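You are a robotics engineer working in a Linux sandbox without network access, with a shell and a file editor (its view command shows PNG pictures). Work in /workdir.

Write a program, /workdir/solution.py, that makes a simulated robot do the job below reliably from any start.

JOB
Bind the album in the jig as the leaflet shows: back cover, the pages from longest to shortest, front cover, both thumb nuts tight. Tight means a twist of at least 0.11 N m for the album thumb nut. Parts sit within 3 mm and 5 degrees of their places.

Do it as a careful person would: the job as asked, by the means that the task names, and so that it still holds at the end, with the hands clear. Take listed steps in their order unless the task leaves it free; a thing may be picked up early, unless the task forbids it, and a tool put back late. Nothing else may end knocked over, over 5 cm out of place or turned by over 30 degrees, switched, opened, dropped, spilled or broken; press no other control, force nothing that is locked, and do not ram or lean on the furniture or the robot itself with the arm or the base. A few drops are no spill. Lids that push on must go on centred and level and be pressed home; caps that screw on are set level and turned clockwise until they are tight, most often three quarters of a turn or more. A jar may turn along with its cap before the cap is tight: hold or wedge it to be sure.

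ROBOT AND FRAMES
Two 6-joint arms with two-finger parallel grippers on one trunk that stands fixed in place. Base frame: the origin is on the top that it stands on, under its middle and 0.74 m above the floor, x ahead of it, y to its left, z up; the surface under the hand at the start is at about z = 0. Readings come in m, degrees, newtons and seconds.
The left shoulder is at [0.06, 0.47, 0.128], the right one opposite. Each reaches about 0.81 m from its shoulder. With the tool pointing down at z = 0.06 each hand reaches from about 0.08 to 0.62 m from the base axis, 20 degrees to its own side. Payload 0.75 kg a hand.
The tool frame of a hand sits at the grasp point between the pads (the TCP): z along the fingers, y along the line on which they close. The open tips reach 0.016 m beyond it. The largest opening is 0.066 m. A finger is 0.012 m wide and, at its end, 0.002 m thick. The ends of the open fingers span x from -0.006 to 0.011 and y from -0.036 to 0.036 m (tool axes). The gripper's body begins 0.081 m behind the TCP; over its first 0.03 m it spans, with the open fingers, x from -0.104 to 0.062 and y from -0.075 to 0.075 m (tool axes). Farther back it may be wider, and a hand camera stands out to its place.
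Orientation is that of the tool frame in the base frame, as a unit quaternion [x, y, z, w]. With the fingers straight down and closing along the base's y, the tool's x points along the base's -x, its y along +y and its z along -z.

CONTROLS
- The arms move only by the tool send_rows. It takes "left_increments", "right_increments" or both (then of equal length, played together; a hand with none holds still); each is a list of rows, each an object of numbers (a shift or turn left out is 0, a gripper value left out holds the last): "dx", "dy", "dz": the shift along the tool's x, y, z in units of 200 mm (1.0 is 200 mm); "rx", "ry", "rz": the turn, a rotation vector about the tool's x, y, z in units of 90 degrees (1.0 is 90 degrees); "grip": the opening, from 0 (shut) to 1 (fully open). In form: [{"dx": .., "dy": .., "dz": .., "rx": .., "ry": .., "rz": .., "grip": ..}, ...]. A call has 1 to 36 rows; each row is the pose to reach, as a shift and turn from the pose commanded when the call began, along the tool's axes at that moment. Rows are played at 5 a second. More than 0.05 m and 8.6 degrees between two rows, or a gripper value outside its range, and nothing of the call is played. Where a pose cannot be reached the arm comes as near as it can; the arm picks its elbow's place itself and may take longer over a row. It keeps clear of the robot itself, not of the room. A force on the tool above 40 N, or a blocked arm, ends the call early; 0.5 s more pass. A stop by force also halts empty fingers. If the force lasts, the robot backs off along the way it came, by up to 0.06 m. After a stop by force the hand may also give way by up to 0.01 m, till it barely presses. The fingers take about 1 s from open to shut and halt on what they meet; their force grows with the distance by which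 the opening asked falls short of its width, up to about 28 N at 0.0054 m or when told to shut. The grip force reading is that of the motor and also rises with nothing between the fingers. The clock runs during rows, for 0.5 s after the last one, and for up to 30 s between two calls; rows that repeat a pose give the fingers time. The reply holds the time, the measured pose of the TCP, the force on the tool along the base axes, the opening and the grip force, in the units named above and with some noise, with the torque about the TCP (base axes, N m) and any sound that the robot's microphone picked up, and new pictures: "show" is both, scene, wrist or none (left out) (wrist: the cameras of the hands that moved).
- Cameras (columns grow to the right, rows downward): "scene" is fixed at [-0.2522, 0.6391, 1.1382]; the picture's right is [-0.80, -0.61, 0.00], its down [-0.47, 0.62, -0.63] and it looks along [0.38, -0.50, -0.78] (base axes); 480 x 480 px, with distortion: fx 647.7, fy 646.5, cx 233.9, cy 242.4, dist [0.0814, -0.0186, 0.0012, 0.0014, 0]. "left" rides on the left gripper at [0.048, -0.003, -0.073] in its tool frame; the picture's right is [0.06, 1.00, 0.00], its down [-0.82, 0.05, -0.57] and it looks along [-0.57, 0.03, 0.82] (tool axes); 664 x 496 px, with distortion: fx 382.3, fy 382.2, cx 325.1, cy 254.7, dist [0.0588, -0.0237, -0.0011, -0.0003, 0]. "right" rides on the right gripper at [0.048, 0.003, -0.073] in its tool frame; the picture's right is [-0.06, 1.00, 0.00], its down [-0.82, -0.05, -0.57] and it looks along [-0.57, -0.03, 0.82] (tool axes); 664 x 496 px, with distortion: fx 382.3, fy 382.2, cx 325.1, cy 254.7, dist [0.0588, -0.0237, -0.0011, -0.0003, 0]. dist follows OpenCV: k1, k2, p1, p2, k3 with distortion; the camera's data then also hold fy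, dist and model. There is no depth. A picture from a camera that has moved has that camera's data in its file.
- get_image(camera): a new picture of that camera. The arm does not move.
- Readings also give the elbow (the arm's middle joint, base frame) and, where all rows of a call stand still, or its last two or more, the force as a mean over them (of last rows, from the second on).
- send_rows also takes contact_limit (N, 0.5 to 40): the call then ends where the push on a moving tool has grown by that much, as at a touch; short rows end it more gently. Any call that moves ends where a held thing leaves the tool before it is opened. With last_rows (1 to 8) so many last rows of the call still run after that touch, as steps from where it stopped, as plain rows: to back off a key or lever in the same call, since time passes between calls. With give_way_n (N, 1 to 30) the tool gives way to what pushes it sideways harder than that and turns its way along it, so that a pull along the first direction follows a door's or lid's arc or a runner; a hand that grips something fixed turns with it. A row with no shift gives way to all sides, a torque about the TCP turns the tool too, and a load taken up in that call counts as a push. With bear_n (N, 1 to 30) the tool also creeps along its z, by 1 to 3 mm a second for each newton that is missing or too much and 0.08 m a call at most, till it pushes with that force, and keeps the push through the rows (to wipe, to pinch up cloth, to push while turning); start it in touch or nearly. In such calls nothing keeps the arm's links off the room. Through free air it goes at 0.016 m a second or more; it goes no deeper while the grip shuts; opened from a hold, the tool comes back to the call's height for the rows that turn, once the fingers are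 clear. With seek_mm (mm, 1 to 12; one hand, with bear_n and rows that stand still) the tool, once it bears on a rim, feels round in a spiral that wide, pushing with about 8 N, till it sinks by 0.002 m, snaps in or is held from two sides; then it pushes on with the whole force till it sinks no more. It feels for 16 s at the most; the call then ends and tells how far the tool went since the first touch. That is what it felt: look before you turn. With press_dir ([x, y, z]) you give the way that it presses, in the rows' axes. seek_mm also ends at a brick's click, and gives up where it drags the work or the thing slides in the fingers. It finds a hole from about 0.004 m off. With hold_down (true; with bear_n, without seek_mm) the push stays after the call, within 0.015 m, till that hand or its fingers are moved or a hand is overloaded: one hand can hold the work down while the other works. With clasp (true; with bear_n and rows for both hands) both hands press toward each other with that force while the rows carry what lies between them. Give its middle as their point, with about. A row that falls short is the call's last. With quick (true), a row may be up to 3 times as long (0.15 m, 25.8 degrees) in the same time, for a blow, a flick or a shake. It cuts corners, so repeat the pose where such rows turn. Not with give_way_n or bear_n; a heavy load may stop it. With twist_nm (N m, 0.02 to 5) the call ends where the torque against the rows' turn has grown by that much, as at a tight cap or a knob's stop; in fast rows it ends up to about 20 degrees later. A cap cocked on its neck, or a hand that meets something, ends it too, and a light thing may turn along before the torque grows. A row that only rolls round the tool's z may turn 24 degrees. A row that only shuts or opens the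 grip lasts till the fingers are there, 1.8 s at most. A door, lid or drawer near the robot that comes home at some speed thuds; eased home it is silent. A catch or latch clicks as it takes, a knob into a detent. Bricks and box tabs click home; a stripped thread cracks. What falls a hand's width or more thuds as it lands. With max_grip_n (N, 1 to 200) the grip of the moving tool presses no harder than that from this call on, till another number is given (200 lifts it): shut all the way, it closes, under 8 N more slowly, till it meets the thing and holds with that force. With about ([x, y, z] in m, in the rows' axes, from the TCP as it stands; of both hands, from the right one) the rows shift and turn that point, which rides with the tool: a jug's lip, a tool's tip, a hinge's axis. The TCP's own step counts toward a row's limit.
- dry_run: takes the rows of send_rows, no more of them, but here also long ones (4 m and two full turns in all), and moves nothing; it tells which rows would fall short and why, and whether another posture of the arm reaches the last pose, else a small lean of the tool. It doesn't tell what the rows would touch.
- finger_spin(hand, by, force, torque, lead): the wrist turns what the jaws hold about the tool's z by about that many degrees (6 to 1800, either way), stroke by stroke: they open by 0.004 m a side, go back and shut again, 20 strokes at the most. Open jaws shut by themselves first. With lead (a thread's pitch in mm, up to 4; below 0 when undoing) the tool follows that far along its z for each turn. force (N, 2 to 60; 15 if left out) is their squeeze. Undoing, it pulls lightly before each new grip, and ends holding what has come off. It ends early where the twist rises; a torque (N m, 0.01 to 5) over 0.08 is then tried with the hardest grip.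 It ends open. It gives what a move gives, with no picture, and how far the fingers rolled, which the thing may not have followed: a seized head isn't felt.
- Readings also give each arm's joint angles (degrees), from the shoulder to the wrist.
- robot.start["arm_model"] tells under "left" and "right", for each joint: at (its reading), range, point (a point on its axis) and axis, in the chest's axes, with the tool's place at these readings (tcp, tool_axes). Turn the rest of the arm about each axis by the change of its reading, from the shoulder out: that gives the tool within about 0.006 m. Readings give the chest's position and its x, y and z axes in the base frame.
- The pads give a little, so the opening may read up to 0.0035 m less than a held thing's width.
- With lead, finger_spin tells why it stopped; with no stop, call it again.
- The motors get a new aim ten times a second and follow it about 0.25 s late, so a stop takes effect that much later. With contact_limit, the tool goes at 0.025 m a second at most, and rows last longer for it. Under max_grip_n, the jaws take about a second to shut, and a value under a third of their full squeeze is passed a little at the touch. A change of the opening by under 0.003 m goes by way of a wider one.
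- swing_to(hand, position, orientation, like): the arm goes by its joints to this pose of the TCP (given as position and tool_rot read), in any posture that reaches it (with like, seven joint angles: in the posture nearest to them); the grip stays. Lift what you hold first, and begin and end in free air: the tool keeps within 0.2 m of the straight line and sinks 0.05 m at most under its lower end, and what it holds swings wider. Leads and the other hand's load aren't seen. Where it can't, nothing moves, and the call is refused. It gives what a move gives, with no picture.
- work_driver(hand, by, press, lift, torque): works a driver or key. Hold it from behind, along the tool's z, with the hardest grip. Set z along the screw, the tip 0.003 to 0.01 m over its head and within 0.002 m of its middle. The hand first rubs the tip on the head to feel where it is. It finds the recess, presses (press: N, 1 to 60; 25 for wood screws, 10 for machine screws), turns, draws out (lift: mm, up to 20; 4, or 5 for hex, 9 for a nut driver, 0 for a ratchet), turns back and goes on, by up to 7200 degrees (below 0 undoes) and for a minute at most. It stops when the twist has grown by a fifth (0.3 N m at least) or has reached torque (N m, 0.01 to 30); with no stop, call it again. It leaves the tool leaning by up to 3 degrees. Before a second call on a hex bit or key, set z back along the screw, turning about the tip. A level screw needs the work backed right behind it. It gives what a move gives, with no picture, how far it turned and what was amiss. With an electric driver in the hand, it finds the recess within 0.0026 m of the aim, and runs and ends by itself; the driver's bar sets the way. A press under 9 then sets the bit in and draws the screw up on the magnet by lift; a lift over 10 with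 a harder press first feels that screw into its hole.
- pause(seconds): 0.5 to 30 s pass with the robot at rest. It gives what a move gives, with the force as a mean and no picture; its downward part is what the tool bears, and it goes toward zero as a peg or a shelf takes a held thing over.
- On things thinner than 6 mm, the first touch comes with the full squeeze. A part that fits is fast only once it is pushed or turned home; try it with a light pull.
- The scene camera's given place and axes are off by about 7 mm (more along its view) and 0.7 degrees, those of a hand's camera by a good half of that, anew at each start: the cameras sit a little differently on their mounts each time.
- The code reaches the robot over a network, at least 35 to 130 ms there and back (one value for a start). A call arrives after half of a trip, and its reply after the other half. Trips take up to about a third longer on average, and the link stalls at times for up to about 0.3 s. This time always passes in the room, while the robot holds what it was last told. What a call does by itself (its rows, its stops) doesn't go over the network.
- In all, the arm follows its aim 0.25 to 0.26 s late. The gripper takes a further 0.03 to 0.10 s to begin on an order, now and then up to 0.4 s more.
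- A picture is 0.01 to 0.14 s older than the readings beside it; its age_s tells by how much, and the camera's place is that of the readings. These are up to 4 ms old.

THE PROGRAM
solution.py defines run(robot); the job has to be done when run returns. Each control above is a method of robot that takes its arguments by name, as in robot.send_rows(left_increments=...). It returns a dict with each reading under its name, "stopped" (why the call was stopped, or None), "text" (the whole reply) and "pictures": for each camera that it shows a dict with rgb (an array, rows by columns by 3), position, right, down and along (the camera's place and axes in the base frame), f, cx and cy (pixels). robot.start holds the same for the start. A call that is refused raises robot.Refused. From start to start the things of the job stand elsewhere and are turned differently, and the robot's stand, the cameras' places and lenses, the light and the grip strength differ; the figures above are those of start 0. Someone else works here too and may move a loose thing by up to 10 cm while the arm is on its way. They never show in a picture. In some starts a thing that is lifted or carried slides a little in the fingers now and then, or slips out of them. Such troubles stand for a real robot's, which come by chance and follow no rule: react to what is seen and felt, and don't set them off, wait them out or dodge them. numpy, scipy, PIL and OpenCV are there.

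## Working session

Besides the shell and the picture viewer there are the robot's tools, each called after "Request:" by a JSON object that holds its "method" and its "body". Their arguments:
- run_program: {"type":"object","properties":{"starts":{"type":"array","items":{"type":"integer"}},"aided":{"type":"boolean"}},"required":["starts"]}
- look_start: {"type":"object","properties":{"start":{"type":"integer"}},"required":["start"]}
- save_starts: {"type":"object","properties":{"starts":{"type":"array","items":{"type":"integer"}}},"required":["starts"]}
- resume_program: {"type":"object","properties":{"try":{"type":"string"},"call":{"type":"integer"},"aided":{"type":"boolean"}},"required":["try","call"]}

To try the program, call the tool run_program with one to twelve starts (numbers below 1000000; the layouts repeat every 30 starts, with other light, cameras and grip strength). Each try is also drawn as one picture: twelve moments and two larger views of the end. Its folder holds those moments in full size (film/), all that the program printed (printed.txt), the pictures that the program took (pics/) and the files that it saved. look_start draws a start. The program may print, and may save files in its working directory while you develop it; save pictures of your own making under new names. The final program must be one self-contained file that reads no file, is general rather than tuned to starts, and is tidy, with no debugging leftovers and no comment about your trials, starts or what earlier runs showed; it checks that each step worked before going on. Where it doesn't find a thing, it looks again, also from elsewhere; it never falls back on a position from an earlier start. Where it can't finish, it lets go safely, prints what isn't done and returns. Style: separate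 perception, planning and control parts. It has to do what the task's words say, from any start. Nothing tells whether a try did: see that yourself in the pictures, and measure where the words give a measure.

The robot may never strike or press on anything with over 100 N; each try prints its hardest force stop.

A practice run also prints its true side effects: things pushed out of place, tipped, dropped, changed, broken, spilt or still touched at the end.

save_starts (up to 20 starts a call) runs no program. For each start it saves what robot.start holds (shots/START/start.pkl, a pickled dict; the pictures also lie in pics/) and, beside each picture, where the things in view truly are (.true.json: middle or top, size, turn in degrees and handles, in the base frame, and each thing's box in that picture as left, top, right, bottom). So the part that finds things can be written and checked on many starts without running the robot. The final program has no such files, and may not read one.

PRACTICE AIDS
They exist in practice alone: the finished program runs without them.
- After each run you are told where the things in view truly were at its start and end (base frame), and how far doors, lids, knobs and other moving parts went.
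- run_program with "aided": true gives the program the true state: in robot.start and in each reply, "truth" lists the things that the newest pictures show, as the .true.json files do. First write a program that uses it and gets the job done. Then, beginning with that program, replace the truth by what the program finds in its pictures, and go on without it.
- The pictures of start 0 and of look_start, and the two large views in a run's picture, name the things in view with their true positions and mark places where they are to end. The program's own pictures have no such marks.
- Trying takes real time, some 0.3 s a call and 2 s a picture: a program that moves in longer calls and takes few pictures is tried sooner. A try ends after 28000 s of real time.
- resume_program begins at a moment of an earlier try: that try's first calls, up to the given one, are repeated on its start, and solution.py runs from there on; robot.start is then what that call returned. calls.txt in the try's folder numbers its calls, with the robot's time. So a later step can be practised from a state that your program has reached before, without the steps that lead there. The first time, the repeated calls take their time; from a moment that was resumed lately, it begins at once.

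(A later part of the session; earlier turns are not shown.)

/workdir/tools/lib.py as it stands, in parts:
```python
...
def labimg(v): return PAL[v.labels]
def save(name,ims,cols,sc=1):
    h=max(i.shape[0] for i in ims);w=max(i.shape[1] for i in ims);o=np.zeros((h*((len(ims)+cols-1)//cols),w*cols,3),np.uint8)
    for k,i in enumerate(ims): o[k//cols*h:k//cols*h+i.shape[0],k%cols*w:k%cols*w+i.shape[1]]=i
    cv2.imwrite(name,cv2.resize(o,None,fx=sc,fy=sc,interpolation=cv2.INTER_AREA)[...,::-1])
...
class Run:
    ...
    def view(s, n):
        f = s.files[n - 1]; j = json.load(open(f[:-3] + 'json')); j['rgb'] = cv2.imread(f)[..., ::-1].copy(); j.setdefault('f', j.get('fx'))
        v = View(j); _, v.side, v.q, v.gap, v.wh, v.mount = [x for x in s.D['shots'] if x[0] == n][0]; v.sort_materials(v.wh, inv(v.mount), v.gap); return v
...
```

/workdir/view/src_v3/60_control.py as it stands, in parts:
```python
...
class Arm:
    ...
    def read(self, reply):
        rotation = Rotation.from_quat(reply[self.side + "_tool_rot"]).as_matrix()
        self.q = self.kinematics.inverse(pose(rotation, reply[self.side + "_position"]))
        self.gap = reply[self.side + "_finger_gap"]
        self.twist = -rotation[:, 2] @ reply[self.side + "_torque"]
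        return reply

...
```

```bash
cd /workdir && cat src/50_planning.py src/60_control.py
```

```text
# ======================================================================================
# Planning: where each part goes, and which hand takes it how
# ======================================================================================

FINGERTIP = 16.8 * MM                           # beyond the TCP
TIPS_UNDER_SHEET, NUT_DEPTH = 4.3 * MM, 21 * MM # the latter from the TCP down to the held nut's underside
CARRY_HEIGHT = 80 * MM                          # of the lowest point of the hand and its load
VIEW_HEIGHT = 115 * MM
NUT_AHEAD = 0.5 * MM                            # along the tool's x: towards the middle of the pads
NUT_OPENING = 2 * NUT_RADIUS + 14 * MM
STROKE = 310 * DEG


def strain(model, *tools):
    """How near the poses together come to the limits of an arm; infinite where one is out of its reach."""
    kinematics, q = model.kinematics, model.readings_for(np.array(tools))
    room = np.minimum(q - kinematics.limits[0], kinematics.limits[1] - q).min(-1)
    bend = q[..., 2] * kinematics.sense[2] - kinematics.crook
    costs = np.maximum(0, 1 - room / (25 * DEG)) ** 2 + 4 * np.maximum(0, 1 - bend / (50 * DEG)) ** 2
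    return np.where((room < 5 * DEG) | (bend < 16 * DEG), np.inf, costs).sum(0)


def lowest_tip(tool, gap):
    """The height of the lowest corner of the fingertips."""
    corners = np.array(box((-1 * MM, 11 * MM), (-gap / 2, gap / 2), [FINGERTIP]))
    return (tool[..., 2, :3] @ corners.T).min(-1) + tool[..., 2, 3]


class Grip:
    """An arm and the pose of its fingers in the part's frame; lean tips the part while it is put down."""

    def __init__(self, side, tool, cost, lean=0.0):
        self.side, self.tool, self.cost, self.lean = side, tool, cost, lean


def resting(thing, model):
    """A thing's pose as an arm is to take it: level if it nearly is, and facing away from the shoulder if round."""
    if thing.is_round:
        return facing_out(model, thing.pose[:3, 3])
    return flat(thing.pose, thing.pose[2, 3]) if lean_of(thing.pose) < 3 * DEG else thing.pose


def facing_out(model, point):
    x, y, _ = point - model.kinematics.shoulder
    return level(*point, np.arctan2(y, x))


def sheet_place(scene, sheet, heading):
    """Where a sheet belongs: the back cover in the jig about this way round, the others with holes round the posts."""
    if sheet is scene.sheets[0]:
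        jig = flat(scene.album.pose, sheet.seat)
        return jig @ turn("z", 0 if np.cos(heading_of(jig) - heading) > 0 else np.pi)
    first, second = scene.post_tips()[:, :2]
    x, y = second - first
    return level(*(first + second) / 2, sheet.seat, np.arctan2(y, x)) @ shift(*-binding_points(sheet).mean(0))


def tipped(place, lean):
    """The place, tipped about the line of the holes."""
    return place @ shift(y=HOLES_FROM_MIDDLE) @ turn("x", lean) @ shift(y=-HOLES_FROM_MIDDLE)


def entry_height(sheet):
    """The height at which a sheet on its way down meets the posts' tips or the jig's corners."""
    return BED_TOP + (POST_TOP if sheet.holes else 5 * MM)


def release_height(sheet, tool, lean):
    """How low a tipped sheet can go: onto the jig's bed, or till the fingers that hold it are near the album."""
    tip = tipped(np.eye(4), lean)
    if not sheet.holes:
        return sheet.seat - min(0, apply(tip, (0, -BED_WIDTH / 2, 0))[2])
    return sheet.seat + 1.5 * MM - min(lowest_tip(tip @ tool, SHEET_WIDTH), apply(tip, sheet.corners())[:, 2].min())


def plan_sheet(models, sheet, place):
    """The easiest grip with which one arm can take a sheet across its width and lower it at the place."""
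    flip, along, pitch = np.array(list(product((0, np.pi), np.arange(-18, 19, 9) * MM, np.arange(-20, 26, 5) * DEG))).T
    tools = pose(pos=np.outer(along, (1, 0, 0))) @ turn("z", flip) @ turn("y", np.pi - pitch)
    tools = tools @ shift(z=TIPS_UNDER_SHEET - FINGERTIP)
    tools[:, 2, 3] -= lowest_tip(tools, SHEET_WIDTH) + TIPS_UNDER_SHEET
    awkward = (pitch / (15 * DEG)) ** 2 + ((along - binding_points(sheet)[:, 0].mean() / 3) / (25 * MM)) ** 2
    grips = []
    for lean in np.array([0, 5, -5, 10, -10, 15, -15]) * DEG:
        low = tipped(place, lean)
        high = raised(low, CARRY_HEIGHT + 5 * MM - place[2, 3])
        unthreaded = max(0, release_height(sheet, tools[0], lean) + 4 * MM - entry_height(sheet))
        for side, model in models.items():
            start = resting(sheet, model)
            costs = strain(model, *[at @ tools for at in (high, low, start, raised(start, 70 * MM))]) + awkward
            costs += (lean / (6 * DEG)) ** 2 + (unthreaded / MM) ** 2
            grips.append(Grip(side, tools[costs.argmin()], costs.min(), lean))
    return min(grips, key=lambda grip: grip.cost)


def plan_nut(models, nut, target):
    """The easiest grip with which one arm can take a nut and set it down upright at a point."""
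    grips = []
    for side, model in models.items():
        start, end = resting(nut, model), facing_out(model, target)
        for pitch in np.arange(-15, 31, 5) * DEG:
            lead = 8 * MM * max(0, np.sin(pitch))
            tool = hand_pose(0, 0, NUT_DEPTH - FINGERTIP + lead / 2, 0, pitch) @ shift(x=-lead, z=-FINGERTIP)
            cost = strain(model, start @ tool, raised(start, 70 * MM) @ tool, end @ tool,
                          raised(end, CARRY_HEIGHT - target[2]) @ tool)
            grips.append(Grip(side, tool, cost + (pitch / (15 * DEG)) ** 2))
    return min(grips, key=lambda grip: grip.cost)


def plan_post(models, scene, nut):
    """The number of the free post that suits a nut best, while the other nut gets the other one."""
    tips = scene.post_tips()
    free = [k for k in (0, 1) if k not in scene.on_post.values()]
    others = [other for other in scene.nuts if other is not nut and other.landmark and len(free) == 2]
    return min(free, key=lambda k: sum(min(plan_nut(models, one, tips[post]).cost, 100)
                                       for one, post in zip([nut] + others, (k, 1 - k))))


def screwing_pose(model, point):
    """Fingers straight down round a nut that stands at this point, the wrist turned back for a stroke."""
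    return facing_out(model, point) @ hand_pose(0, 0, NUT_DEPTH + 1.5 * MM, STROKE / 2) @ shift(x=-NUT_AHEAD)


def screwing_side(models, tip):
    """The arm that reaches best to screw a nut down on the post with this tip, and its strain."""
    tools = {side: screwing_pose(model, tip) for side, model in models.items()}
    return min((strain(models[side], raised(tool, -10 * MM), raised(tool, 22 * MM)), side)
               for side, tool in tools.items())[::-1]


def free_turn(nut):
    """How far a nut on its post can be turned before it may meet the cover."""
    return (nut.pose[2, 3] - nut.seat - 1.2 * MM) / THREAD_PITCH * 2 * np.pi


def plan_album(models, scene):
    """The album's heading: flush end to the left as in the leaflet, if the arms can work well that way."""
    def cost(heading):
        first = flat(scene.album.pose) @ turn("z", heading - heading_of(scene.album.pose))
        posts = binding_points(scene.sheets[0])
        costs = [screwing_side(models, apply(first, (x, y, BED_TOP + POST_TOP)))[1] for x, y in posts]
        for sheet in scene.sheets:
            if sheet.landmark:
                place = first @ shift(*(posts - binding_points(sheet))[0], sheet.seat)
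                costs.append(plan_sheet(models, sheet, place).cost / 4)
        return np.minimum(costs, 100).sum() + 3 * np.sin(heading)

    return min((heading_of(scene.album.pose) + flip for flip in (0, np.pi)), key=cost)


def views_from(model, tool, points, slopes):
    """Poses in reach, level with a tool pose, that show a point in one of these directions; the nearest first.

    A direction is given by its slopes against the fingers: ahead of the camera, and aside."""
    camera = (tool @ model.mount)[:3, 3]
    poses = []
    for point, (ahead, aside) in product(points, slopes):
        ray = tool[:3, :3] @ (-ahead, aside, 1)
        poses.append(shift(*(point - camera - ray * (point - camera)[2] / ray[2])) @ tool)
    poses.sort(key=lambda other: distance(other, tool))
    poses = [tool + share * (other - tool) for share in (1, 0.7, 0.4) for other in poses]
    return [other for other in poses if np.isfinite(strain(model, other))] + [tool]


def mirrored(side, x, y, z, heading, pitch):
    """A hand's pose that is given for the left arm, in metres and degrees."""
    s = 1 if side == "left" else -1
    return hand_pose(x, s * y, z, s * heading * DEG, pitch * DEG)


def survey_poses(side):
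    """Views over an arm's half of the table, with the wrist in many postures."""
    return [mirrored(side, *view) for view in (
        (0.19, 0.36, 0.23, 0, -12), (0.18, 0.17, 0.23, 0, -12), (0.28, 0.10, 0.19, -90, -5),
        (0.27, 0.16, 0.16, 60, -10), (0.28, 0.38, 0.19, 25, -15))]


def search_poses(models, near):
    """Pairs of an arm and a pose to look from: round the point where a thing was last, then over the whole table."""
    pairs = []
    for side in sorted(models, key=lambda side: np.linalg.norm(models[side].kinematics.shoulder - near)):
        model = models[side]
        for swing, back, height in ((0, 0.06, 0.17), (-50, 0.05, 0.14), (50, 0.05, 0.14)):
            ground = flat(facing_out(model, near)) @ turn("z", swing * DEG)
            pairs.append((side, ground @ hand_pose(-back, 0, height, 0)))
    rows = [(0.3, y) for y in (0.04, 0.2, 0.36, 0.52)] + [(0.16, y) for y in (0.6, 0.3, 0.15, 0.0)]
    pairs += [(side, mirrored(side, x, y, 0.2, 0, -12)) for side in dict(pairs) for x, y in rows]
    return [(side, tool) for side, tool in pairs if np.isfinite(strain(models[side], tool))]


def parking_pose(side):
    return mirrored(side, 0.28, 0.47, 0.2, 0, 0)


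# ======================================================================================
# Control: moving one arm to true poses through its soft, sticky joints
# ======================================================================================

class Trouble(Exception):
    """A step did not work out."""


class Arm:
    TRAIL = np.array([0.18, 0.47, 0.36, 0.08, 0.08, 0.25]) * DEG            # of a moving joint behind its aim
    ONWARD_ERROR = np.array([0.03, 0.04, 0.05, 0.05, 0.05, 0.1]) * DEG      # of a step that keeps its way
    REVERSAL_ERROR = np.array([0.06, 0.2, 0.15, 0.12, 0.12, 0.2]) * DEG
    LEARNING = np.array([0.7, 0.5, 0.5, 0.5, 0.5, 0.7])
    CARE = spread(0.4, 1.5, 0.3, 0.4)                                       # errors of the fingers that weigh alike
    FULL_OPENING = 66 * MM

    def __init__(self, robot, side):
        self.robot, self.side = robot, side
        start = robot.start
        self.kinematics = Kinematics(start["arm_model"][side], np.array(start["chest position"]))
        self.read(start)
        picture = start["pictures"][side]
        axes = Rotation.from_matrix(np.array([picture[key] for key in ("right", "down", "along")]).T)
        mount = inv(self.kinematics.forward(self.q)) @ pose(axes.as_matrix(), picture["position"])
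        self.model = ArmModel(self.kinematics, mount)
        self.aim, self.way, self.bias = self.q.copy(), np.zeros(6), np.zeros(6)
        self.white, self.parked = None, False

    def read(self, reply):
        rotation = Rotation.from_quat(reply[self.side + "_tool_rot"]).as_matrix()
        self.q = self.kinematics.inverse(pose(rotation, reply[self.side + "_position"]))
        self.gap = reply[self.side + "_finger_gap"]
        self.twist = -rotation[:, 2] @ reply[self.side + "_torque"]
        return reply

    def tool(self):
        return self.model.tool(self.q)

    def rest(self, seconds):
        self.read(self.robot.pause(seconds=seconds))

    def picture(self):
        self.rest(0.5)
        return View(self.robot.get_image(camera=self.side)["pictures"][self.side])

    def shot(self, view, q, gap):
        view.sort_materials(self.white, inv(self.model.mount), gap)
        return Shot(self.model, q, view)

    def look(self):
        view = self.picture()
        return self.shot(view, self.q, self.gap)

    def send(self, rows, **options):
        self.parked = False
        try:
            reply = self.read(self.robot.send_rows(**{self.side + "_increments": rows}, **options))
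        except self.robot.Refused as reason:
            raise Trouble(f"a move of the {self.side} arm was refused: {reason}")
        if reply["stopped"]:
            self.aim, self.way = self.q.copy(), np.zeros(6)
            raise Trouble(f"the {self.side} arm stopped: {reply['stopped']}")

    def follow(self, path, **options):
        """Leads the aim through up to 36 poses."""
        rows = unstep(inv(self.kinematics.forward(self.aim)) @ path)
        for before, row in zip(rows, rows[1:]):
            if before[3:] @ row[3:] < -1:
                row[3:] -= 2 * np.pi * unit(row[3:])
        rows /= np.repeat((0.2, 90 * DEG), 3)
        self.send([dict(zip(("dx", "dy", "dz", "rx", "ry", "rz"), map(float, row))) for row in rows], **options)
        self.aim = self.kinematics.inverse(path[-1])

    def set_opening(self, gap):
        self.send([{"grip": float(np.clip(gap / self.FULL_OPENING, 0, 1))}] * 2)

    def drive(self, aim, stride):
        """Moves the aim there in a straight line, easing in and out, by at most this much a row."""
        origin = self.aim
        ends = self.kinematics.forward(np.array([origin, aim]))
        swing = abs(aim - origin)[[0, 3, 5]].sum() + abs((aim - origin)[[1, 2, 4]].sum())
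        length = max(distance(*ends) / stride, swing / (7 * DEG))
        shares = np.interp(np.linspace(0, 1, int(length * 1.25) + 2)[1:], (0, 0.2, 0.8, 1), (0, 0.125, 0.875, 1))
        path = self.kinematics.forward(origin + shares[:, None] * (aim - origin))
        path[:, :3, 3] = ends[0, :3, 3] + shares[:, None] * (ends[1] - ends[0])[:3, 3]
        path = np.concatenate([path, path[-1:]])
        for first in range(0, len(path), 36):
            self.follow(path[first:first + 36])

    def lag(self, q, way):
        """How far the joints rest behind their aims after moving this way; the shoulder's lag goes with its load."""
        angles = q * self.kinematics.sense
        load = np.sin(angles[1] + self.kinematics.crook) + np.sin(angles[1] + angles[2])
        lag = self.TRAIL * way
        lag[1] = load * (lag[1] - 1.05 * DEG * self.kinematics.sense[1])
        return lag

    def goal_for(self, tool):
        """Joint readings for a pose, and which joints are to move. One stays put where that promises less error."""
        exact = self.model.readings_for(tool)
        tips = self.kinematics.forward(exact + 1e-6 * np.eye(7, 6, -1)) @ shift(z=FINGERTIP)
        slopes = (unstep(inv(tips[0]) @ tips[1:]) / 1e-6 / self.CARE).T
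        choices = []
        for moving in map(np.array, product((False, True), repeat=6)):
            change = np.where(moving, 0, self.q - exact)
            change[moving] = -np.linalg.pinv(slopes[:, moving]) @ slopes @ change
            onward = np.sign(exact + change - self.q) == self.way
            errors = slopes * np.where(onward, self.ONWARD_ERROR, self.REVERSAL_ERROR) * moving
            cost = np.linalg.norm(np.r_[slopes @ change, errors.ravel(), change / (3 * DEG)])
            choices.append((cost, exact + change, moving))
        return min(choices, key=lambda choice: choice[0])[1:]

    def move(self, tool, stride=35 * MM):
        """One move to a pose. Each joint's aim leads by its lag, and by what else it has lately fallen short."""
        goal, moving = self.goal_for(tool)
        self.bias += self.LEARNING * (self.aim - self.q - self.lag(self.q, self.way) - self.bias)
        self.way = np.where(moving, np.sign(goal - self.q), self.way)
        lead = np.clip(self.bias + self.lag(goal, self.way), -2.5 * DEG, 2.5 * DEG)
        self.drive(np.where(moving, goal + lead, self.aim), stride)

    def miss(self, tool):
        """How far the fingers are beside a pose, a turn counting at 30 mm, and how far above it."""
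        now = self.tool()
        beside = np.hypot(np.linalg.norm((now - tool)[:2, 3]), 30 * MM * np.linalg.norm(unstep(inv(now) @ tool)[3:]))
        return beside, now[2, 3] - tool[2, 3]

    def lower(self, tool, stride=7 * MM):
        """Goes down to a pose in short, corrected steps; returns how far above it something held the hand up."""
        stuck = 0
        while stuck < 2:
            height = self.miss(tool)[1]
            if height < 1 * MM:
                break
            wanted = height / np.ceil(height / stride)
            self.move(raised(tool, height - wanted), 8 * MM)
            stuck = stuck + 1 if height - self.miss(tool)[1] < 0.3 * wanted else 0
        return self.miss(tool)[1]

    def line_up(self, tool, tolerance):
        """Creeps down towards a pose until the fingers are right above it. Joints that keep their way run true."""
        for _ in range(4):
            self.lower(raised(tool, 5 * MM))
            for _ in range(6):
                beside, height = self.miss(tool)
                if beside < tolerance:
                    return
                if height < 0.5 * MM:
                    break
                self.move(raised(tool, height - 1.5 * MM))
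            self.move(raised(tool, 20 * MM))
        raise Trouble(f"the {self.side} hand could not be lined up")

    def rise(self, height):
        """Lifts the TCP straight up to at least this height."""
        tool = self.tool()
        if tool[2, 3] < height - 3 * MM:
            self.move(raised(tool, height - tool[2, 3]), 15 * MM)

    def withdraw(self, gap):
        """Opens the fingers this far, draws them up and then opens them fully."""
        self.set_opening(gap)
        self.rise(VIEW_HEIGHT)
        if gap < self.FULL_OPENING:
            self.set_opening(self.FULL_OPENING)

    def travel(self, tool, depth=FINGERTIP):
        """Goes to a pose in free air; depth is how far the fingers or their load reach down below the TCP."""
        if np.linalg.norm((self.tool() - tool)[:2, 3]) > 15 * MM:
            self.rise(CARRY_HEIGHT + depth)
        self.move(tool)

    def park(self):
        if not self.parked:
            self.travel(parking_pose(self.side))
            self.parked = True


class Stroke:
    """One turn of the wrist round a nut, to and fro.

    The wrist's lead bears the weight of the camera, so it turns with the hand; the arm's lead does not."""

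    PUSH, REST = 5.5 * MM, 2 * MM   # how far the aim lies beyond the fingers: to press a little, or not

    def __init__(self, arm):
        self.arm, self.angle, self.sunk = arm, 0.0, 0.0
        self.lead = arm.aim - arm.q - arm.lag(arm.q, arm.way) + arm.lag(arm.q, 0)
        self.start = arm.kinematics.forward(arm.q)
        self.sag = inv(self.start) @ arm.kinematics.forward(arm.q + self.lead * (0, 0, 0, 1, 1, 0))

    def go(self, angles, depths):
        kinematics = self.arm.kinematics
        poses = self.start @ turn("z", np.array(angles)) @ pose(pos=np.outer(depths, (0, 0, 1))) @ self.sag
        aims = kinematics.inverse(poses) + self.lead * (1, 1, 1, 0, 0, 0)
        self.angle, self.arm.way = angles[-1], np.zeros(6)
        self.arm.follow(kinematics.forward(aims), quick=True)

    def steps_to(self, angle):
        return np.linspace(self.angle, angle, int(abs(angle - self.angle) / (22 * DEG)) + 2)[1:]

    def turn_free(self, angle):
        """Turns the open fingers to this angle; returns the twist that is read."""
        angles = self.steps_to(angle)
        self.go(angles, np.full(len(angles), self.sunk + self.REST))
        return self.arm.twist

    def screw(self, angle):
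        """Turns clockwise by this much and follows the thread with a light push; returns the twist that is read."""
        angles = self.steps_to(self.angle + angle)
        depths = angles / (2 * np.pi) * THREAD_PITCH
        self.sunk = depths[-1]
        self.go(angles, depths + self.PUSH)
        return self.arm.twist

    def let_go(self):
        self.turn_free(self.angle)
        self.arm.set_opening(NUT_OPENING)
```

```bash
cd /workdir && cat src/70_job.py
```

```text
# ======================================================================================
# The job
# ======================================================================================

ATTEMPTS = 7
TIGHT = 0.11                # N m


class Binder:
    def __init__(self, robot):
        self.arms = {side: Arm(robot, side) for side in ("left", "right")}
        self.models = {side: arm.model for side, arm in self.arms.items()}
        self.scene = Scene()
        self.heading = None         # of the album
        self.holder, self.way_back = None, None
        self.to_do = self.scene.sheets + self.scene.nuts

    def use(self, side):
        """The arm of this side, with the other one out of its way."""
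        self.arms["right" if side == "left" else "left"].park()
        return self.arms[side]

    # ---- looking ----

    def survey(self):
        shots = []
        for side in ("right", "left"):
            arm, taken = self.use(side), []
            for tool in survey_poses(side):
                arm.travel(tool)
                taken.append((arm.picture(), arm.q, arm.gap))
            arm.white = np.median([view.white() for view, _, _ in taken], 0)
            arm.model.mount = fit_fingers([(view, gap) for view, _, gap in taken], arm.model.mount)
            shots += [arm.shot(*entry) for entry in taken]
        self.scene.first_sight(shots)
        for thing in self.scene.things:
            any(thing.landmark or self.scene.find(shot, thing) for shot in shots)

    def locate(self, thing):
        """Looks for a thing from one place after another, unless it is known where it is."""
        if thing.landmark:
            return
        near = np.array([0.25, 0, 0]) if thing.pose is None else thing.pose[:3, 3]
        for side, tool in search_poses(self.models, near):
            arm = self.use(side)
            arm.travel(tool)
            if self.scene.find(arm.look(), thing):
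                return
        raise Trouble(f"the {thing.name} is not found")

    def see(self, thing, shots, afresh=False):
        """Makes sure that one of the pictures shows a thing about where it was."""
        before = thing.pose
        if not any(thing.landmark and thing in self.scene.notice(shot, thing if afresh else None) for shot in shots):
            thing.lose()
            raise Trouble(f"the {thing.name} is not seen where it was")
        if distance(before, thing.pose) > 10 * MM:
            raise Trouble(f"the {thing.name} has moved")

    def see_album(self, arm, tool):
        """Measures the album with the empty hand, held as it will be for the next part."""
        scene = self.scene
        middle = scene.post_tips().mean(0) if len(scene.album.posts) else scene.album.pose[:3, 3]
        arm.travel(views_from(arm.model, raised(tool, VIEW_HEIGHT - tool[2, 3]), [middle], [(0.42, 0)])[0])
        self.see(scene.album, [arm.look()], afresh=True)

    def see_album_again(self, tools):
        """Checks on the album past the held part, from the first of these poses that shows it."""
        def shots():
            for tool in tools[:3]:
                if self.scene.album.landmark:
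                    self.carry(tool)
                    yield self.see_held()

        self.see(self.scene.album, shots())

    def see_held(self):
        shot = self.holder.look()
        if not self.scene.check_held(shot):
            raise Trouble(f"the {self.scene.held.name} is not seen in the fingers")
        return shot

    # ---- handling ----

    def pick(self, arm, thing, grip):
        def tool():
            wanted = resting(thing, arm.model) @ grip.tool
            return raised(wanted, max(0, -1 * MM - lowest_tip(wanted, arm.gap)))

        width = 2 * NUT_RADIUS if thing.is_round else SHEET_WIDTH
        arm.travel(raised(tool(), max(70 * MM, CARRY_HEIGHT + FINGERTIP - tool()[2, 3])))
        self.see(thing, [arm.look()])
        arm.move(raised(tool(), 28 * MM), 20 * MM)
        self.see(thing, [arm.look()])
        arm.line_up(raised(tool(), (14 if thing.is_round else 8) * MM), 1.5 * MM)
        if arm.lower(tool()) > 7 * MM:
            raise Trouble(f"the fingers did not get down to the {thing.name}")
        held_at = inv(arm.tool()) @ resting(thing, arm.model)
        held_at[1, 3] = 0
        self.holder, self.way_back = arm, arm.tool()
        if not self.scene.over_album(thing):
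            thing.home = thing.pose
        elif thing.home is not None and np.isfinite(strain(arm.model, thing.home @ inv(held_at))):
            self.way_back = thing.home @ inv(held_at)
        thing.lose()
        self.scene.held, self.scene.held_at = thing, held_at
        arm.set_opening(0)
        if not width - 6 * MM < arm.gap < width + 3 * MM:
            self.release()
            raise Trouble(f"the fingers did not close on the {thing.name}")
        arm.rise(arm.tool()[2, 3] + 20 * MM)
        self.see_held()

    def carry(self, tool):
        """Travels with the held part, keeping its lowest corner above everything."""
        load = apply(self.holder.tool() @ self.scene.held_at, self.scene.held.corners())
        self.holder.travel(tool, max(FINGERTIP, self.holder.tool()[2, 3] - load[:, 2].min()))

    def release(self):
        """Lets go and draws the hand up."""
        arm, thing = self.holder, self.scene.held
        thing.last_pose = arm.tool() @ self.scene.held_at
        self.holder, self.scene.held = None, None
        arm.withdraw(NUT_OPENING if thing.is_round else arm.FULL_OPENING)

    def put_back(self):
        """Takes the held part back to where it lay, if it is still between the fingers, and opens them."""
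        arm, tool = self.holder, self.way_back
        arm.rest(1.0)
        if arm.gap > 10 * MM:
            self.carry(raised(tool, max(70 * MM, CARRY_HEIGHT + FINGERTIP - tool[2, 3])))
            arm.move(raised(tool, 20 * MM), 20 * MM)
            arm.lower(raised(tool, 1 * MM))
        self.release()

    def recover(self):
        """Brings both hands back to open and empty."""
        if self.holder:
            self.put_back()
        for arm in self.arms.values():
            if arm.gap < arm.FULL_OPENING - 5 * MM:
                arm.withdraw(NUT_OPENING)

    # ---- the steps ----

    def stack(self, sheet):
        scene = self.scene
        self.locate(sheet)
        if not self.is_seated(sheet):
            if scene.over_album(sheet) and sheet.home is not None:
                self.take_off(sheet)
            self.locate(scene.album)
            if self.heading is None:
                self.heading = plan_album(self.models, scene)
            grip = self.grip_for(sheet, self.place_of(sheet))
            arm = self.use(grip.side)
            self.see_album(arm, self.place_of(sheet) @ grip.tool)
            self.pick(arm, sheet, grip)
            self.lay_in(arm, sheet, grip.lean)
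            self.release()
            scene.check_at(arm.look(), sheet, self.place_of(sheet))
            if not self.is_seated(sheet):
                sheet.lose()
                raise Trouble(f"the {sheet.name} does not seem to be seated")
        scene.put_on_top(sheet, self.place_of(sheet))

    def place_of(self, sheet):
        return sheet_place(self.scene, sheet, self.heading)

    def grip_for(self, sheet, place):
        grip = plan_sheet(self.models, sheet, place)
        if not np.isfinite(grip.cost):
            raise Trouble(f"no arm can take the {sheet.name} to its place")
        return grip

    def is_seated(self, sheet):
        """Whether a sheet lies so that it cannot but be in the jig, or round both posts."""
        if not sheet.landmark or self.heading is None:
            return False
        off = unstep(inv(self.place_of(sheet)) @ sheet.pose)
        return (abs(off) < (spread(5, 3.5, 3.5, 4) if sheet.holes else spread(3.5, 1.8, 2.2, 3))).all()

    def take_off(self, sheet):
        """Takes a sheet that lies amiss on the album back to where it came from."""
        grip = self.grip_for(sheet, sheet.home)
        self.pick(self.use(grip.side), sheet, grip)
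        self.put_back()
        self.locate(sheet)

    def lay_in(self, arm, sheet, lean):
        """Lowers the held sheet into the jig or over the posts, to where it can be let go."""
        scene, entry = self.scene, entry_height(sheet)

        def wanted(height):
            return raised(tipped(self.place_of(sheet), lean), height - sheet.seat)

        def tool(height):
            return wanted(height) @ inv(scene.held_at)

        def follows(height):
            self.see_held()
            off = unstep(inv(wanted(height)) @ arm.tool() @ scene.held_at)
            return off[2] < 2.5 * MM and np.linalg.norm(off[3:5]) < 4 * DEG

        for _ in range(3):
            marks = scene.post_tips() if sheet.holes else apply(scene.album.pose, box((-0.085, 0.085), [0], [entry]))
            self.see_album_again(views_from(arm.model, tool(CARRY_HEIGHT + 5 * MM), marks, [(0.24, -0.55), (0.24, 0.55)]))
            end = release_height(sheet, inv(scene.held_at), lean)
            if end > entry - 1.5 * MM or not np.isfinite(strain(arm.model, tool(entry), tool(entry + 25 * MM))):
                raise Trouble(f"the {sheet.name} lies badly in the fingers")
            arm.move(tool(entry + 27 * MM))
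            arm.lower(tool(entry + 13 * MM))
            self.see_held()
            arm.line_up(tool(entry + 3 * MM), 1.0 * MM)
            midway = max(entry - 6.5 * MM, end)
            arm.lower(tool(midway), 5 * MM)
            if follows(midway):
                arm.lower(tool(end), 9 * MM)
                return
            print(f"the {sheet.name} is caught; lifting it again")
            arm.rise(CARRY_HEIGHT + FINGERTIP)
            self.see_held()
        raise Trouble(f"the {sheet.name} does not go down")

    def fasten(self, nut):
        scene = self.scene
        self.locate(scene.album)
        if nut not in scene.on_post:
            self.locate(nut)
            if scene.post_under(nut) is None:
                self.set_on(nut)
            if scene.post_under(nut) is None:
                raise Trouble(f"the {nut.name} does not sit on a post")
            scene.on_post[nut] = scene.post_under(nut)
        self.tighten(nut)

    def set_on(self, nut):
        """Takes a nut and sets it on the tip of a post."""
        scene = self.scene
        post = plan_post(self.models, scene, nut)
        grip = plan_nut(self.models, nut, scene.post_tips()[post])
        if not np.isfinite(grip.cost):
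            raise Trouble(f"no arm reaches both the {nut.name} and its post")
        arm = self.use(grip.side)

        def place(height):
            """The nut's pose with its underside this high above the tip."""
            return raised(facing_out(arm.model, scene.post_tips()[post]), height)

        def tool(height):
            return place(height) @ pose(grip.tool[:3, :3]) @ shift(*-scene.held_at[:3, 3])

        self.see_album(arm, place(0) @ grip.tool)
        self.pick(arm, nut, grip)
        for _ in range(3):
            self.see_album_again(views_from(arm.model, tool(28 * MM), [scene.post_tips()[post]], [(0.2, 0), (0.3, 0)]))
            arm.move(tool(27 * MM))
            arm.lower(tool(13 * MM))
            self.see_held()
            arm.line_up(tool(2 * MM), 0.8 * MM)
            arm.lower(tool(-5.5 * MM), 3 * MM)
            self.see_held()
            if (arm.tool() @ scene.held_at - place(0))[2, 3] < -2.5 * MM:
                self.release()
                scene.check_at(arm.look(), nut, place(-4 * MM))
                return
            print(f"the {nut.name} has missed its post; lifting it again")
            arm.rise(CARRY_HEIGHT + NUT_DEPTH)
            self.see_held()
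        raise Trouble(f"the {nut.name} does not go on its post")

    def see_on_post(self, arm, nut):
        """Measures a nut on its post; returns how far it is above its seat."""
        scene = self.scene
        shot = arm.look()
        nut.lose()
        self.see(scene.album, [shot])
        if not scene.check_at(shot, nut, level(*scene.post_tips()[scene.on_post[nut]][:2], nut.seat + 3 * MM, 0)):
            del scene.on_post[nut]
            raise Trouble(f"the {nut.name} is not seen on its post")
        return nut.pose[2, 3] - nut.seat

    def reach_round(self, arm, nut):
        """Brings the open fingers round a nut on its post."""
        for _ in range(5):
            self.see_on_post(arm, nut)
            tool = screwing_pose(arm.model, nut.pose[:3, 3])
            off = unstep(inv(tool) @ arm.tool())
            if (abs(off) < spread(1.8, 2.5, 1.3, 10)).all():
                return
            arm.rise(tool[2, 3] + 18 * MM)
            arm.line_up(raised(tool, 1 * MM), 1.2 * MM)
            arm.lower(tool)
        raise Trouble(f"the fingers do not get round the {nut.name}")

    def tighten(self, nut):
        """Screws a nut down stroke by stroke, and goes by the twist once it is near the cover."""
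        scene = self.scene
        tip = scene.post_tips()[scene.on_post[nut]]
        side, cost = screwing_side(self.models, tip)
        if not np.isfinite(cost):
            raise Trouble(f"no arm reaches down to the {nut.name}")
        arm = self.use(side)
        arm.travel(raised(screwing_pose(arm.model, tip), 22 * MM))
        arm.set_opening(NUT_OPENING)
        idle = Stroke(arm)
        friction = np.mean([idle.turn_free(angle) for angle in np.arange(1, 7) * 45 * DEG])
        idle.turn_free(0)
        wanted = 1.5 * TIGHT
        for _ in range(13):
            self.reach_round(arm, nut)
            stroke = Stroke(arm)
            arm.set_opening(0)
            if not abs(arm.gap - 2 * NUT_RADIUS) < 4 * MM:
                raise Trouble(f"the fingers did not close on the {nut.name}")
            twist = self.wind(stroke, free_turn(nut), friction, wanted)
            stroke.let_go()
            if twist > wanted:
                arm.withdraw(NUT_OPENING)
                return
            if twist > 0:
                wanted = max(0.9 * wanted, 1.15 * TIGHT)
            stroke.turn_free(0)
        raise Trouble(f"the {nut.name} does not get tight")

    def wind(self, stroke, free, friction, wanted):
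        """Turns a nut until it takes the wanted twist or the fingers slip; returns that twist, or 0 if it runs free."""
        if free > 0:
            stroke.screw(min(free, STROKE))
        twists = [0.0]
        while stroke.angle < STROKE - 5 * DEG:
            twists.append(stroke.screw(15 * DEG) - friction)
            if np.mean(twists[-2:]) > wanted or min(twists[-4:]) > TIGHT / 2:
                return np.mean(twists[-2:])
        return 0.0

    def finish(self):
        for arm in self.arms.values():
            arm.park()

    def persist(self, action, *arguments):
        """Tries an action again and again, each time with open and empty hands; tells whether it worked."""
        for _ in range(ATTEMPTS):
            try:
                self.recover()
                action(*arguments)
                return True
            except Trouble as trouble:
                print(trouble)
        return False

    def bind(self):
        if self.persist(self.survey):
            while self.to_do and self.persist(self.fasten if self.to_do[0].is_round else self.stack, self.to_do[0]):
                self.to_do.pop(0)
        self.persist(self.finish)
        if self.to_do:
            print("not done:", ", ".join(part.name for part in self.to_do))


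def run(robot):
    Binder(robot).bind()
```

```bash
cd /workdir && cat dev/debug.py tools/lib.py tools/sub.py tools/nuts.sh; ls runs | tail -30; df -h /workdir | tail -1
```

```text
# ---- development logger (not part of the final program) ----
import pickle as _pk, time as _time, traceback as _tb
np.set_printoptions(linewidth=200, suppress=True, precision=2)
_log = open("log.txt", "w", buffering=1); _LIMITS = globals().get("_LIMITS", (2000, 9)); _D = {"troubles": 0, "pics": 0, "t": 0, "calls": 0, "moves": [], "shots": []}
_U = spread(1, 1, 1, 1)
def _say(*a): print("[%5.1f c%d p%d]" % (_D["t"], _D["calls"], _D["pics"]), *a, file=_log)
def _p(t): return np.r_[t[:3, 3] / MM, heading_of(t) / DEG, lean_of(t) / DEG]
_print = print
def print(*a, **k):
    if "file" not in k: _say("PRINT", *a); _D["troubles"] += 1
    _print(*a, **k)
def _wrap(cls, name, after=None, before=None):
    if not hasattr(cls, name): return
    old = getattr(cls, name)
    def new(self, *a, **k):
        b = before(self, *a, **k) if before else None
        r = old(self, *a, **k)
        if after: after(self, r, b, *a, **k)
        return r
    setattr(cls, name, new)
class _Robot:
    def __init__(s, r): s._r = r; s.start = r.start; s.Refused = r.Refused
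    def __getattr__(s, n):
        f = getattr(s._r, n)
        def g(**k):
            if _D["t"] - s.start["t"] > _LIMITS[0] or _D["troubles"] > _LIMITS[1]: raise RuntimeError("practice budget used up")
            r = f(**k); _D["calls"] += 1; _D["t"] = r.get("t", _D["t"]); _D["last"] = r if "left_position" in r else _D["last"]
            if r["pictures"]: _D["pics"] += 1
            if r["stopped"] or n not in ("send_rows", "get_image", "pause"): _say(n, {a: b for a, b in k.items() if "incr" not in a}, "STOPPED" if r["stopped"] else "", r["stopped"])
            ex = [l for l in r["text"].split("\n") if not l.startswith(("t:", "left_", "right_", "chest", "truth")) and "joints allow" not in l and l.strip()]
            if ex and n != "get_image": _say("   TEXT", ex)
            if r.get("truth"): _D["truth"] = r["truth"]
            return r
        return g
def _mv(s, r, b, tool, *a, **k):
    goal = s.model.readings_for(tool); _D["moves"].append((s.side, _D["t"], b[0], b[1], goal, s.aim.copy(), s.q.copy()))
    e = s.tool() ; _say("  move", s.side[0], "to", _p(tool), "err", np.r_[(e - tool)[:3, 3] / MM, unstep(inv(tool) @ e)[3:] / DEG], "F", _D["last"][s.side + "_ft_force"])
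_wrap(Arm, "move", _mv, lambda s, *a, **k: (s.aim.copy(), s.q.copy()))
_wrap(Arm, "set_opening", lambda s, r, b, g: _say("  opening", s.side[0], round(g / MM), "->", s.gap, _D["last"][s.side + "_grip_force"]))
_wrap(Arm, "lower", lambda s, r, b, *a, **k: _say("  lowered, left", round(r / MM, 1)))
_wrap(Arm, "follow", lambda s, r, b, path, **k: k and _say("  follow %d q6 %.1f twist %.3f" % (len(path), s.q[5] / DEG, s.twist), r, _p(s.tool()), "F", _D["last"][s.side + "_ft_force"], "gap", s.gap))
_wrap(Binder, "see", lambda s, r, b, th, shots, **k: th is s.scene.album and _say("  album", _p((lambda x: x.model.camera(x.q) @ x.at)([x for x in s.scene.sightings if x.landmark is th.landmark][-1]))))
_wrap(Arm, "settle", lambda s, r, b, tool: _say("  settle", (s.tool() - tool)[:3, 3] / MM, "F", _D["last"][s.side + "_ft_force"]))
_wrap(Binder, "see_on_post", lambda s, r, b, arm, nut: _say("  on post", _p(nut.pose), "height %.1f" % (r / MM), "in hand", (inv(arm.tool()) @ nut.pose)[:3, 3] / MM, "off post", (nut.pose[:3, 3] - s.scene.post_tips()[s.scene.on_post[nut]]) / MM))
_fits = []
_wrap(Fit, "__init__", lambda s, r, b, view, thing, expected, doubt, others=(), *a, **k: _fits.append((s, view, thing, list(others), expected)))
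_PAL = np.array([(110,110,110),(255,240,200),(110,60,30),(220,170,100),(140,50,180),(40,80,220),(30,160,60),(255,220,0),(255,120,0),(220,20,20),(0,0,0)], np.uint8)
def _draw(view):
    im = np.ascontiguousarray(view.rgb.astype(np.uint8))
    last = {}
    for e in _fits:
        if e[1] is view and (e[2].name not in last or e[0].count >= last[e[2].name][0].count): last[e[2].name] = e
    for f, v, th, oth, _ in last.values():
        P, px, n, m, sl = outline(v, th, f.at, oth)
        if not len(P): continue
        o, ok = find_edges(v, px, n, m, 3)
        for a, k, e in zip(px, ok, o / sl): cv2.circle(im, tuple((a * 16).round().astype(int)), 20, (0, 255, 255) if k and abs(e) < 1.5 else (255, 0, 255), -1, cv2.LINE_AA, 4)
    cv2.imwrite("fit_%03d.jpg" % view.number, im[..., ::-1])
_wrap(Arm, "picture", lambda s, r, b: setattr(r, "number", _D["pics"]))
_wrap(Arm, "shot", lambda s, r, b, view, q, gap: _D["shots"].append((view.number, s.side, q, gap, s.white, s.model.mount)))
def _fl(n):
    for f, v, th, oth, ex in _fits[n:]:
        if f.in_view >= 12: _say("    fit", th.name, "%.2f %d/%d" % (f.share, f.count, f.in_view), "d", unstep(inv(ex) @ f.at) / _U, "sd", getattr(f, "doubt", _U * 0) / _U)
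def _not(s, r, b, shot, *a):
    _fl(b[0]); _draw(shot.view); _say("  noticed", [(t.name, _p(t.pose)) for t in r if t is s.album or t.landmark not in b[2]], "misfits", np.array([x.misfit for x in s.sightings[b[1]:]])); del _fits[:-12]
_wrap(Scene, "notice", _not, lambda s, shot, *a: (len(_fits), len(s.sightings), [t.landmark for t in s.things]))
_wrap(Scene, "check_held", lambda s, r, b, shot: (_fl(b), _draw(shot.view), _say("  held", r, unstep(inv(hand_pose(0, 0, 0, 0)) @ inv(s.held_at)) / _U)), lambda s, shot: len(_fits))
_wrap(Scene, "check_at", lambda s, r, b, shot, *a: (_fl(b), _draw(shot.view), _say("  check_at", r)), lambda s, *a: len(_fits))
_wrap(Scene, "measure_posts", lambda s, r, b, shot: _say("  posts", (s.album.posts - binding_points(s.album)).ravel() / MM))
_wrap(Scene, "find", lambda s, r, b, shot, th: _say("  find", th.name, "pic", shot.view.number, r and _p(th.pose)))
def _fs(s, r, b, shots):
    for sh in shots: _draw(sh.view)
    _say("first sight", len(s.sightings), np.array([x.misfit for x in s.sightings]))
    for t in s.things: _say("   ", t.name, t.landmark and (_p(t.pose), sum(x.landmark is t.landmark for x in s.sightings)))
    _fits.clear()
_wrap(Scene, "first_sight", _fs)
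def _cal(s):
    for h, m in s.models.items(): _say("cal", h, m.errors[:8] / DEG, m.errors[8:14] / MM, m.errors[14:] / DEG, "mount", m.mount[:3, 3] / MM, "white", s.arms[h].white)
_wrap(Binder, "survey", lambda s, r, b: _cal(s))
_wrap(Binder, "pick", None, lambda s, arm, th, grip, *a, **k: _say("PICK", th.name, arm.side, _p(th.pose), "grip", unstep(inv(hand_pose(0, 0, 0, 0)) @ grip.tool) / _U, "cost %.1f lean %.0f" % (grip.cost, grip.lean / DEG)))
_wrap(Binder, "__init__", lambda s, *a: _D.__setitem__("binder", s))
import sys as _sys, types as _types
_m = _sys.modules["sol"] = _types.ModuleType("sol")
for _k, _v in list(globals().items()):
    if isinstance(_v, type) and _v.__module__ == Binder.__module__ and _v is not Binder: setattr(_m, _k, _v); _v.__module__ = "sol"
_m.Binder = Binder; Binder.__module__ = "sol"
def _dump(s):
    r = s.arms["left"].robot
    for a in s.arms.values(): a.robot = None
    _pk.dump(s, open("state_%04d.pkl" % _D["calls"], "wb"))
    for a in s.arms.values(): a.robot = r
for _n in ("stack", "set_on", "tighten"): _wrap(Binder, _n, None, lambda s, part: (_dump(s), _say("STEP", part.name)))
_run = run
if "_STATE" in globals():
    def _run(robot):
        import base64, zlib
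        b = _D["binder"] = _pk.loads(zlib.decompress(base64.b64decode(_STATE))); _D["calls"] = _CALL; _D["last"] = robot.start
        for a in b.arms.values(): a.robot = robot
        if "_patch" in globals(): _patch(b)
        Binder.survey = lambda s: None
        b.bind()
def run(robot):
    t0 = _time.process_time()
    try: _run(_Robot(robot))
    except BaseException:
        _say(_tb.format_exc()); _print(_tb.format_exc()[-600:])
    b = _D.pop("binder"); _cal(b); _say("cpu", _time.process_time() - t0); _D.pop("last", None)
    _pk.dump(_D, open("dbg.pkl", "wb"))
import os; os.environ['OMP_NUM_THREADS']=os.environ['OPENBLAS_NUM_THREADS']='1'
import glob,pickle,json,time
for _f in sorted(glob.glob('/workdir/src/*.py')): exec(compile(open(_f).read(),_f,'exec'))
np.set_printoptions(linewidth=200,suppress=True,precision=2)
def reading(r,h): return pose(Rotation.from_quat(r[h+'_tool_rot']).as_matrix(),r[h+'_position'])
def campose(p): return pose(Rotation.from_matrix(np.array([p['right'],p['down'],p['along']]).T).as_matrix(),p['position'])
PAL=np.array([(110,110,110),(255,240,200),(110,60,30),(220,170,100),(140,50,180),(40,80,220),(30,160,60),(255,220,0),(255,120,0),(220,20,20),(0,0,0)],np.uint8)
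def labimg(v): return PAL[v.labels]
def save(name,ims,cols,sc=1):
    h=max(i.shape[0] for i in ims);w=max(i.shape[1] for i in ims);o=np.zeros((h*((len(ims)+cols-1)//cols),w*cols,3),np.uint8)
    for k,i in enumerate(ims): o[k//cols*h:k//cols*h+i.shape[0],k%cols*w:k%cols*w+i.shape[1]]=i
    cv2.imwrite(name,cv2.resize(o,None,fx=sc,fy=sc,interpolation=cv2.INTER_AREA)[...,::-1])
def overlay(v,items,im=None):
    im=np.ascontiguousarray(v.rgb.astype(np.uint8)) if im is None else im
    for th,at,oth in items:
        P,px,n,m,sl=outline(v,th,at,oth)
        if not len(P): continue
        o,ok=find_edges(v,px,n,m,3);o/=sl
        for a,k,e in zip(px,ok,o): cv2.circle(im,tuple((a*16).round().astype(int)),20,(0,255,255) if k and abs(e)<1.5 else (255,0,255),-1,cv2.LINE_AA,4)
        if th.holes:
            for a in find_rims(v,th,at,oth,2)[1]: cv2.circle(im,tuple((a*16).round().astype(int)),14,(255,255,255),-1,cv2.LINE_AA,4)
    return im
import sys, types
class _Un(pickle.Unpickler):
    def find_class(s, m, n): return globals()[n] if m == 'sol' else super().find_class(m, n)
class Run:
    def __init__(s, tag):
        s.R = glob.glob('/workdir/runs/%s*' % tag)[0]
        s.D = pickle.load(open(s.R + '/dbg.pkl', 'rb'))
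        fs = sorted(glob.glob(s.R + '/pics/*.png'), key=lambda f: int(f.split('/')[-1].split('_')[0]))
        s.files = fs[-s.D['pics']:]
        s.states = sorted(glob.glob(s.R + '/state_*.pkl'))
    def state(s, k=-1): return _Un(open(s.states[k], 'rb')).load()
    def view(s, n):
        f = s.files[n - 1]; j = json.load(open(f[:-3] + 'json')); j['rgb'] = cv2.imread(f)[..., ::-1].copy(); j.setdefault('f', j.get('fx'))
        v = View(j); _, v.side, v.q, v.gap, v.wh, v.mount = [x for x in s.D['shots'] if x[0] == n][0]; v.sort_materials(v.wh, inv(v.mount), v.gap); return v
    def shot(s, n, b=None):
        v = s.view(n); b = b or s.state(); return Shot(b.models[v.side], v.q, v)
def crop(im, c, r, sc):
    im = np.pad(im, ((r, r), (r, r), (0, 0))); x, y = int(c[0]), int(c[1])
    return cv2.resize(im[y:y + 2 * r, x:x + 2 * r], None, fx=sc, fy=sc, interpolation=cv2.INTER_CUBIC)
import glob
def sub(f,a,b,n=1):
    f=glob.glob('/workdir/src/%s*.py'%f)[0] if f[:2].isdigit() else f
    s=open(f).read(); assert a in s,(f,a); assert n==0 or s.count(a)==1,(f,a,s.count(a)); open(f,'w').write(s.replace(a,b))
#!/bin/bash
# compact view of the nut stage
grep "STEP\|PRINT\|on post\|follow\|truth\|Error" $1/log.txt | python3 -c "
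import sys,re
buf=[]
for l in sys.stdin:
    m=re.search(r'follow (\d+) q6 (\S+) twist (\S+) None \[(.*?)\] F \[(.*?)\] gap (\S+)',l)
    if m:
        z=float(m[4].split()[2]); buf.append('%.0f:%.2f'%(float(m[2]),float(m[3]))+('(z%.0f F%.0f)'%(z,float(m[5].split(',')[2])) if int(m[1])>3 else '')); continue
    if buf: print('      ',' '.join(buf)); buf=[]
    print(re.sub(' +',' ',l.strip())[:200])
if buf: print('      ',' '.join(buf))
"
021_start19
022_start19
023_start19
024_start19
025_start19
026_start19
027_start19
028_start31
028_start32
028_start33
028_start34
029_start33
030_start32
030_start33
031_start31
031_start32
031_start33
031_start34
032_start61
032_start62
032_start63
032_start64
032_start65
032_start66
032_start67
032_start68
032_start69
032_start70
032_start78
032_start86
/dev/vda        252G  2.5G   79G   3% /
```

```bash
cd /workdir && cat > view/t1.py <<'E'
exec(open('tools/lib.py').read())
ims=[]
for tag,n in (('61',72),('65',85),('68',105),('63',88),('62',116),('86',104)):
    r=Run('032_start'+tag); v=r.view(n); ims+= [v.rgb.astype(np.uint8), labimg(v)]
save('view/m.png',ims,4,0.7)
E
python3 view/t1.py
```

```text
(no output)
```

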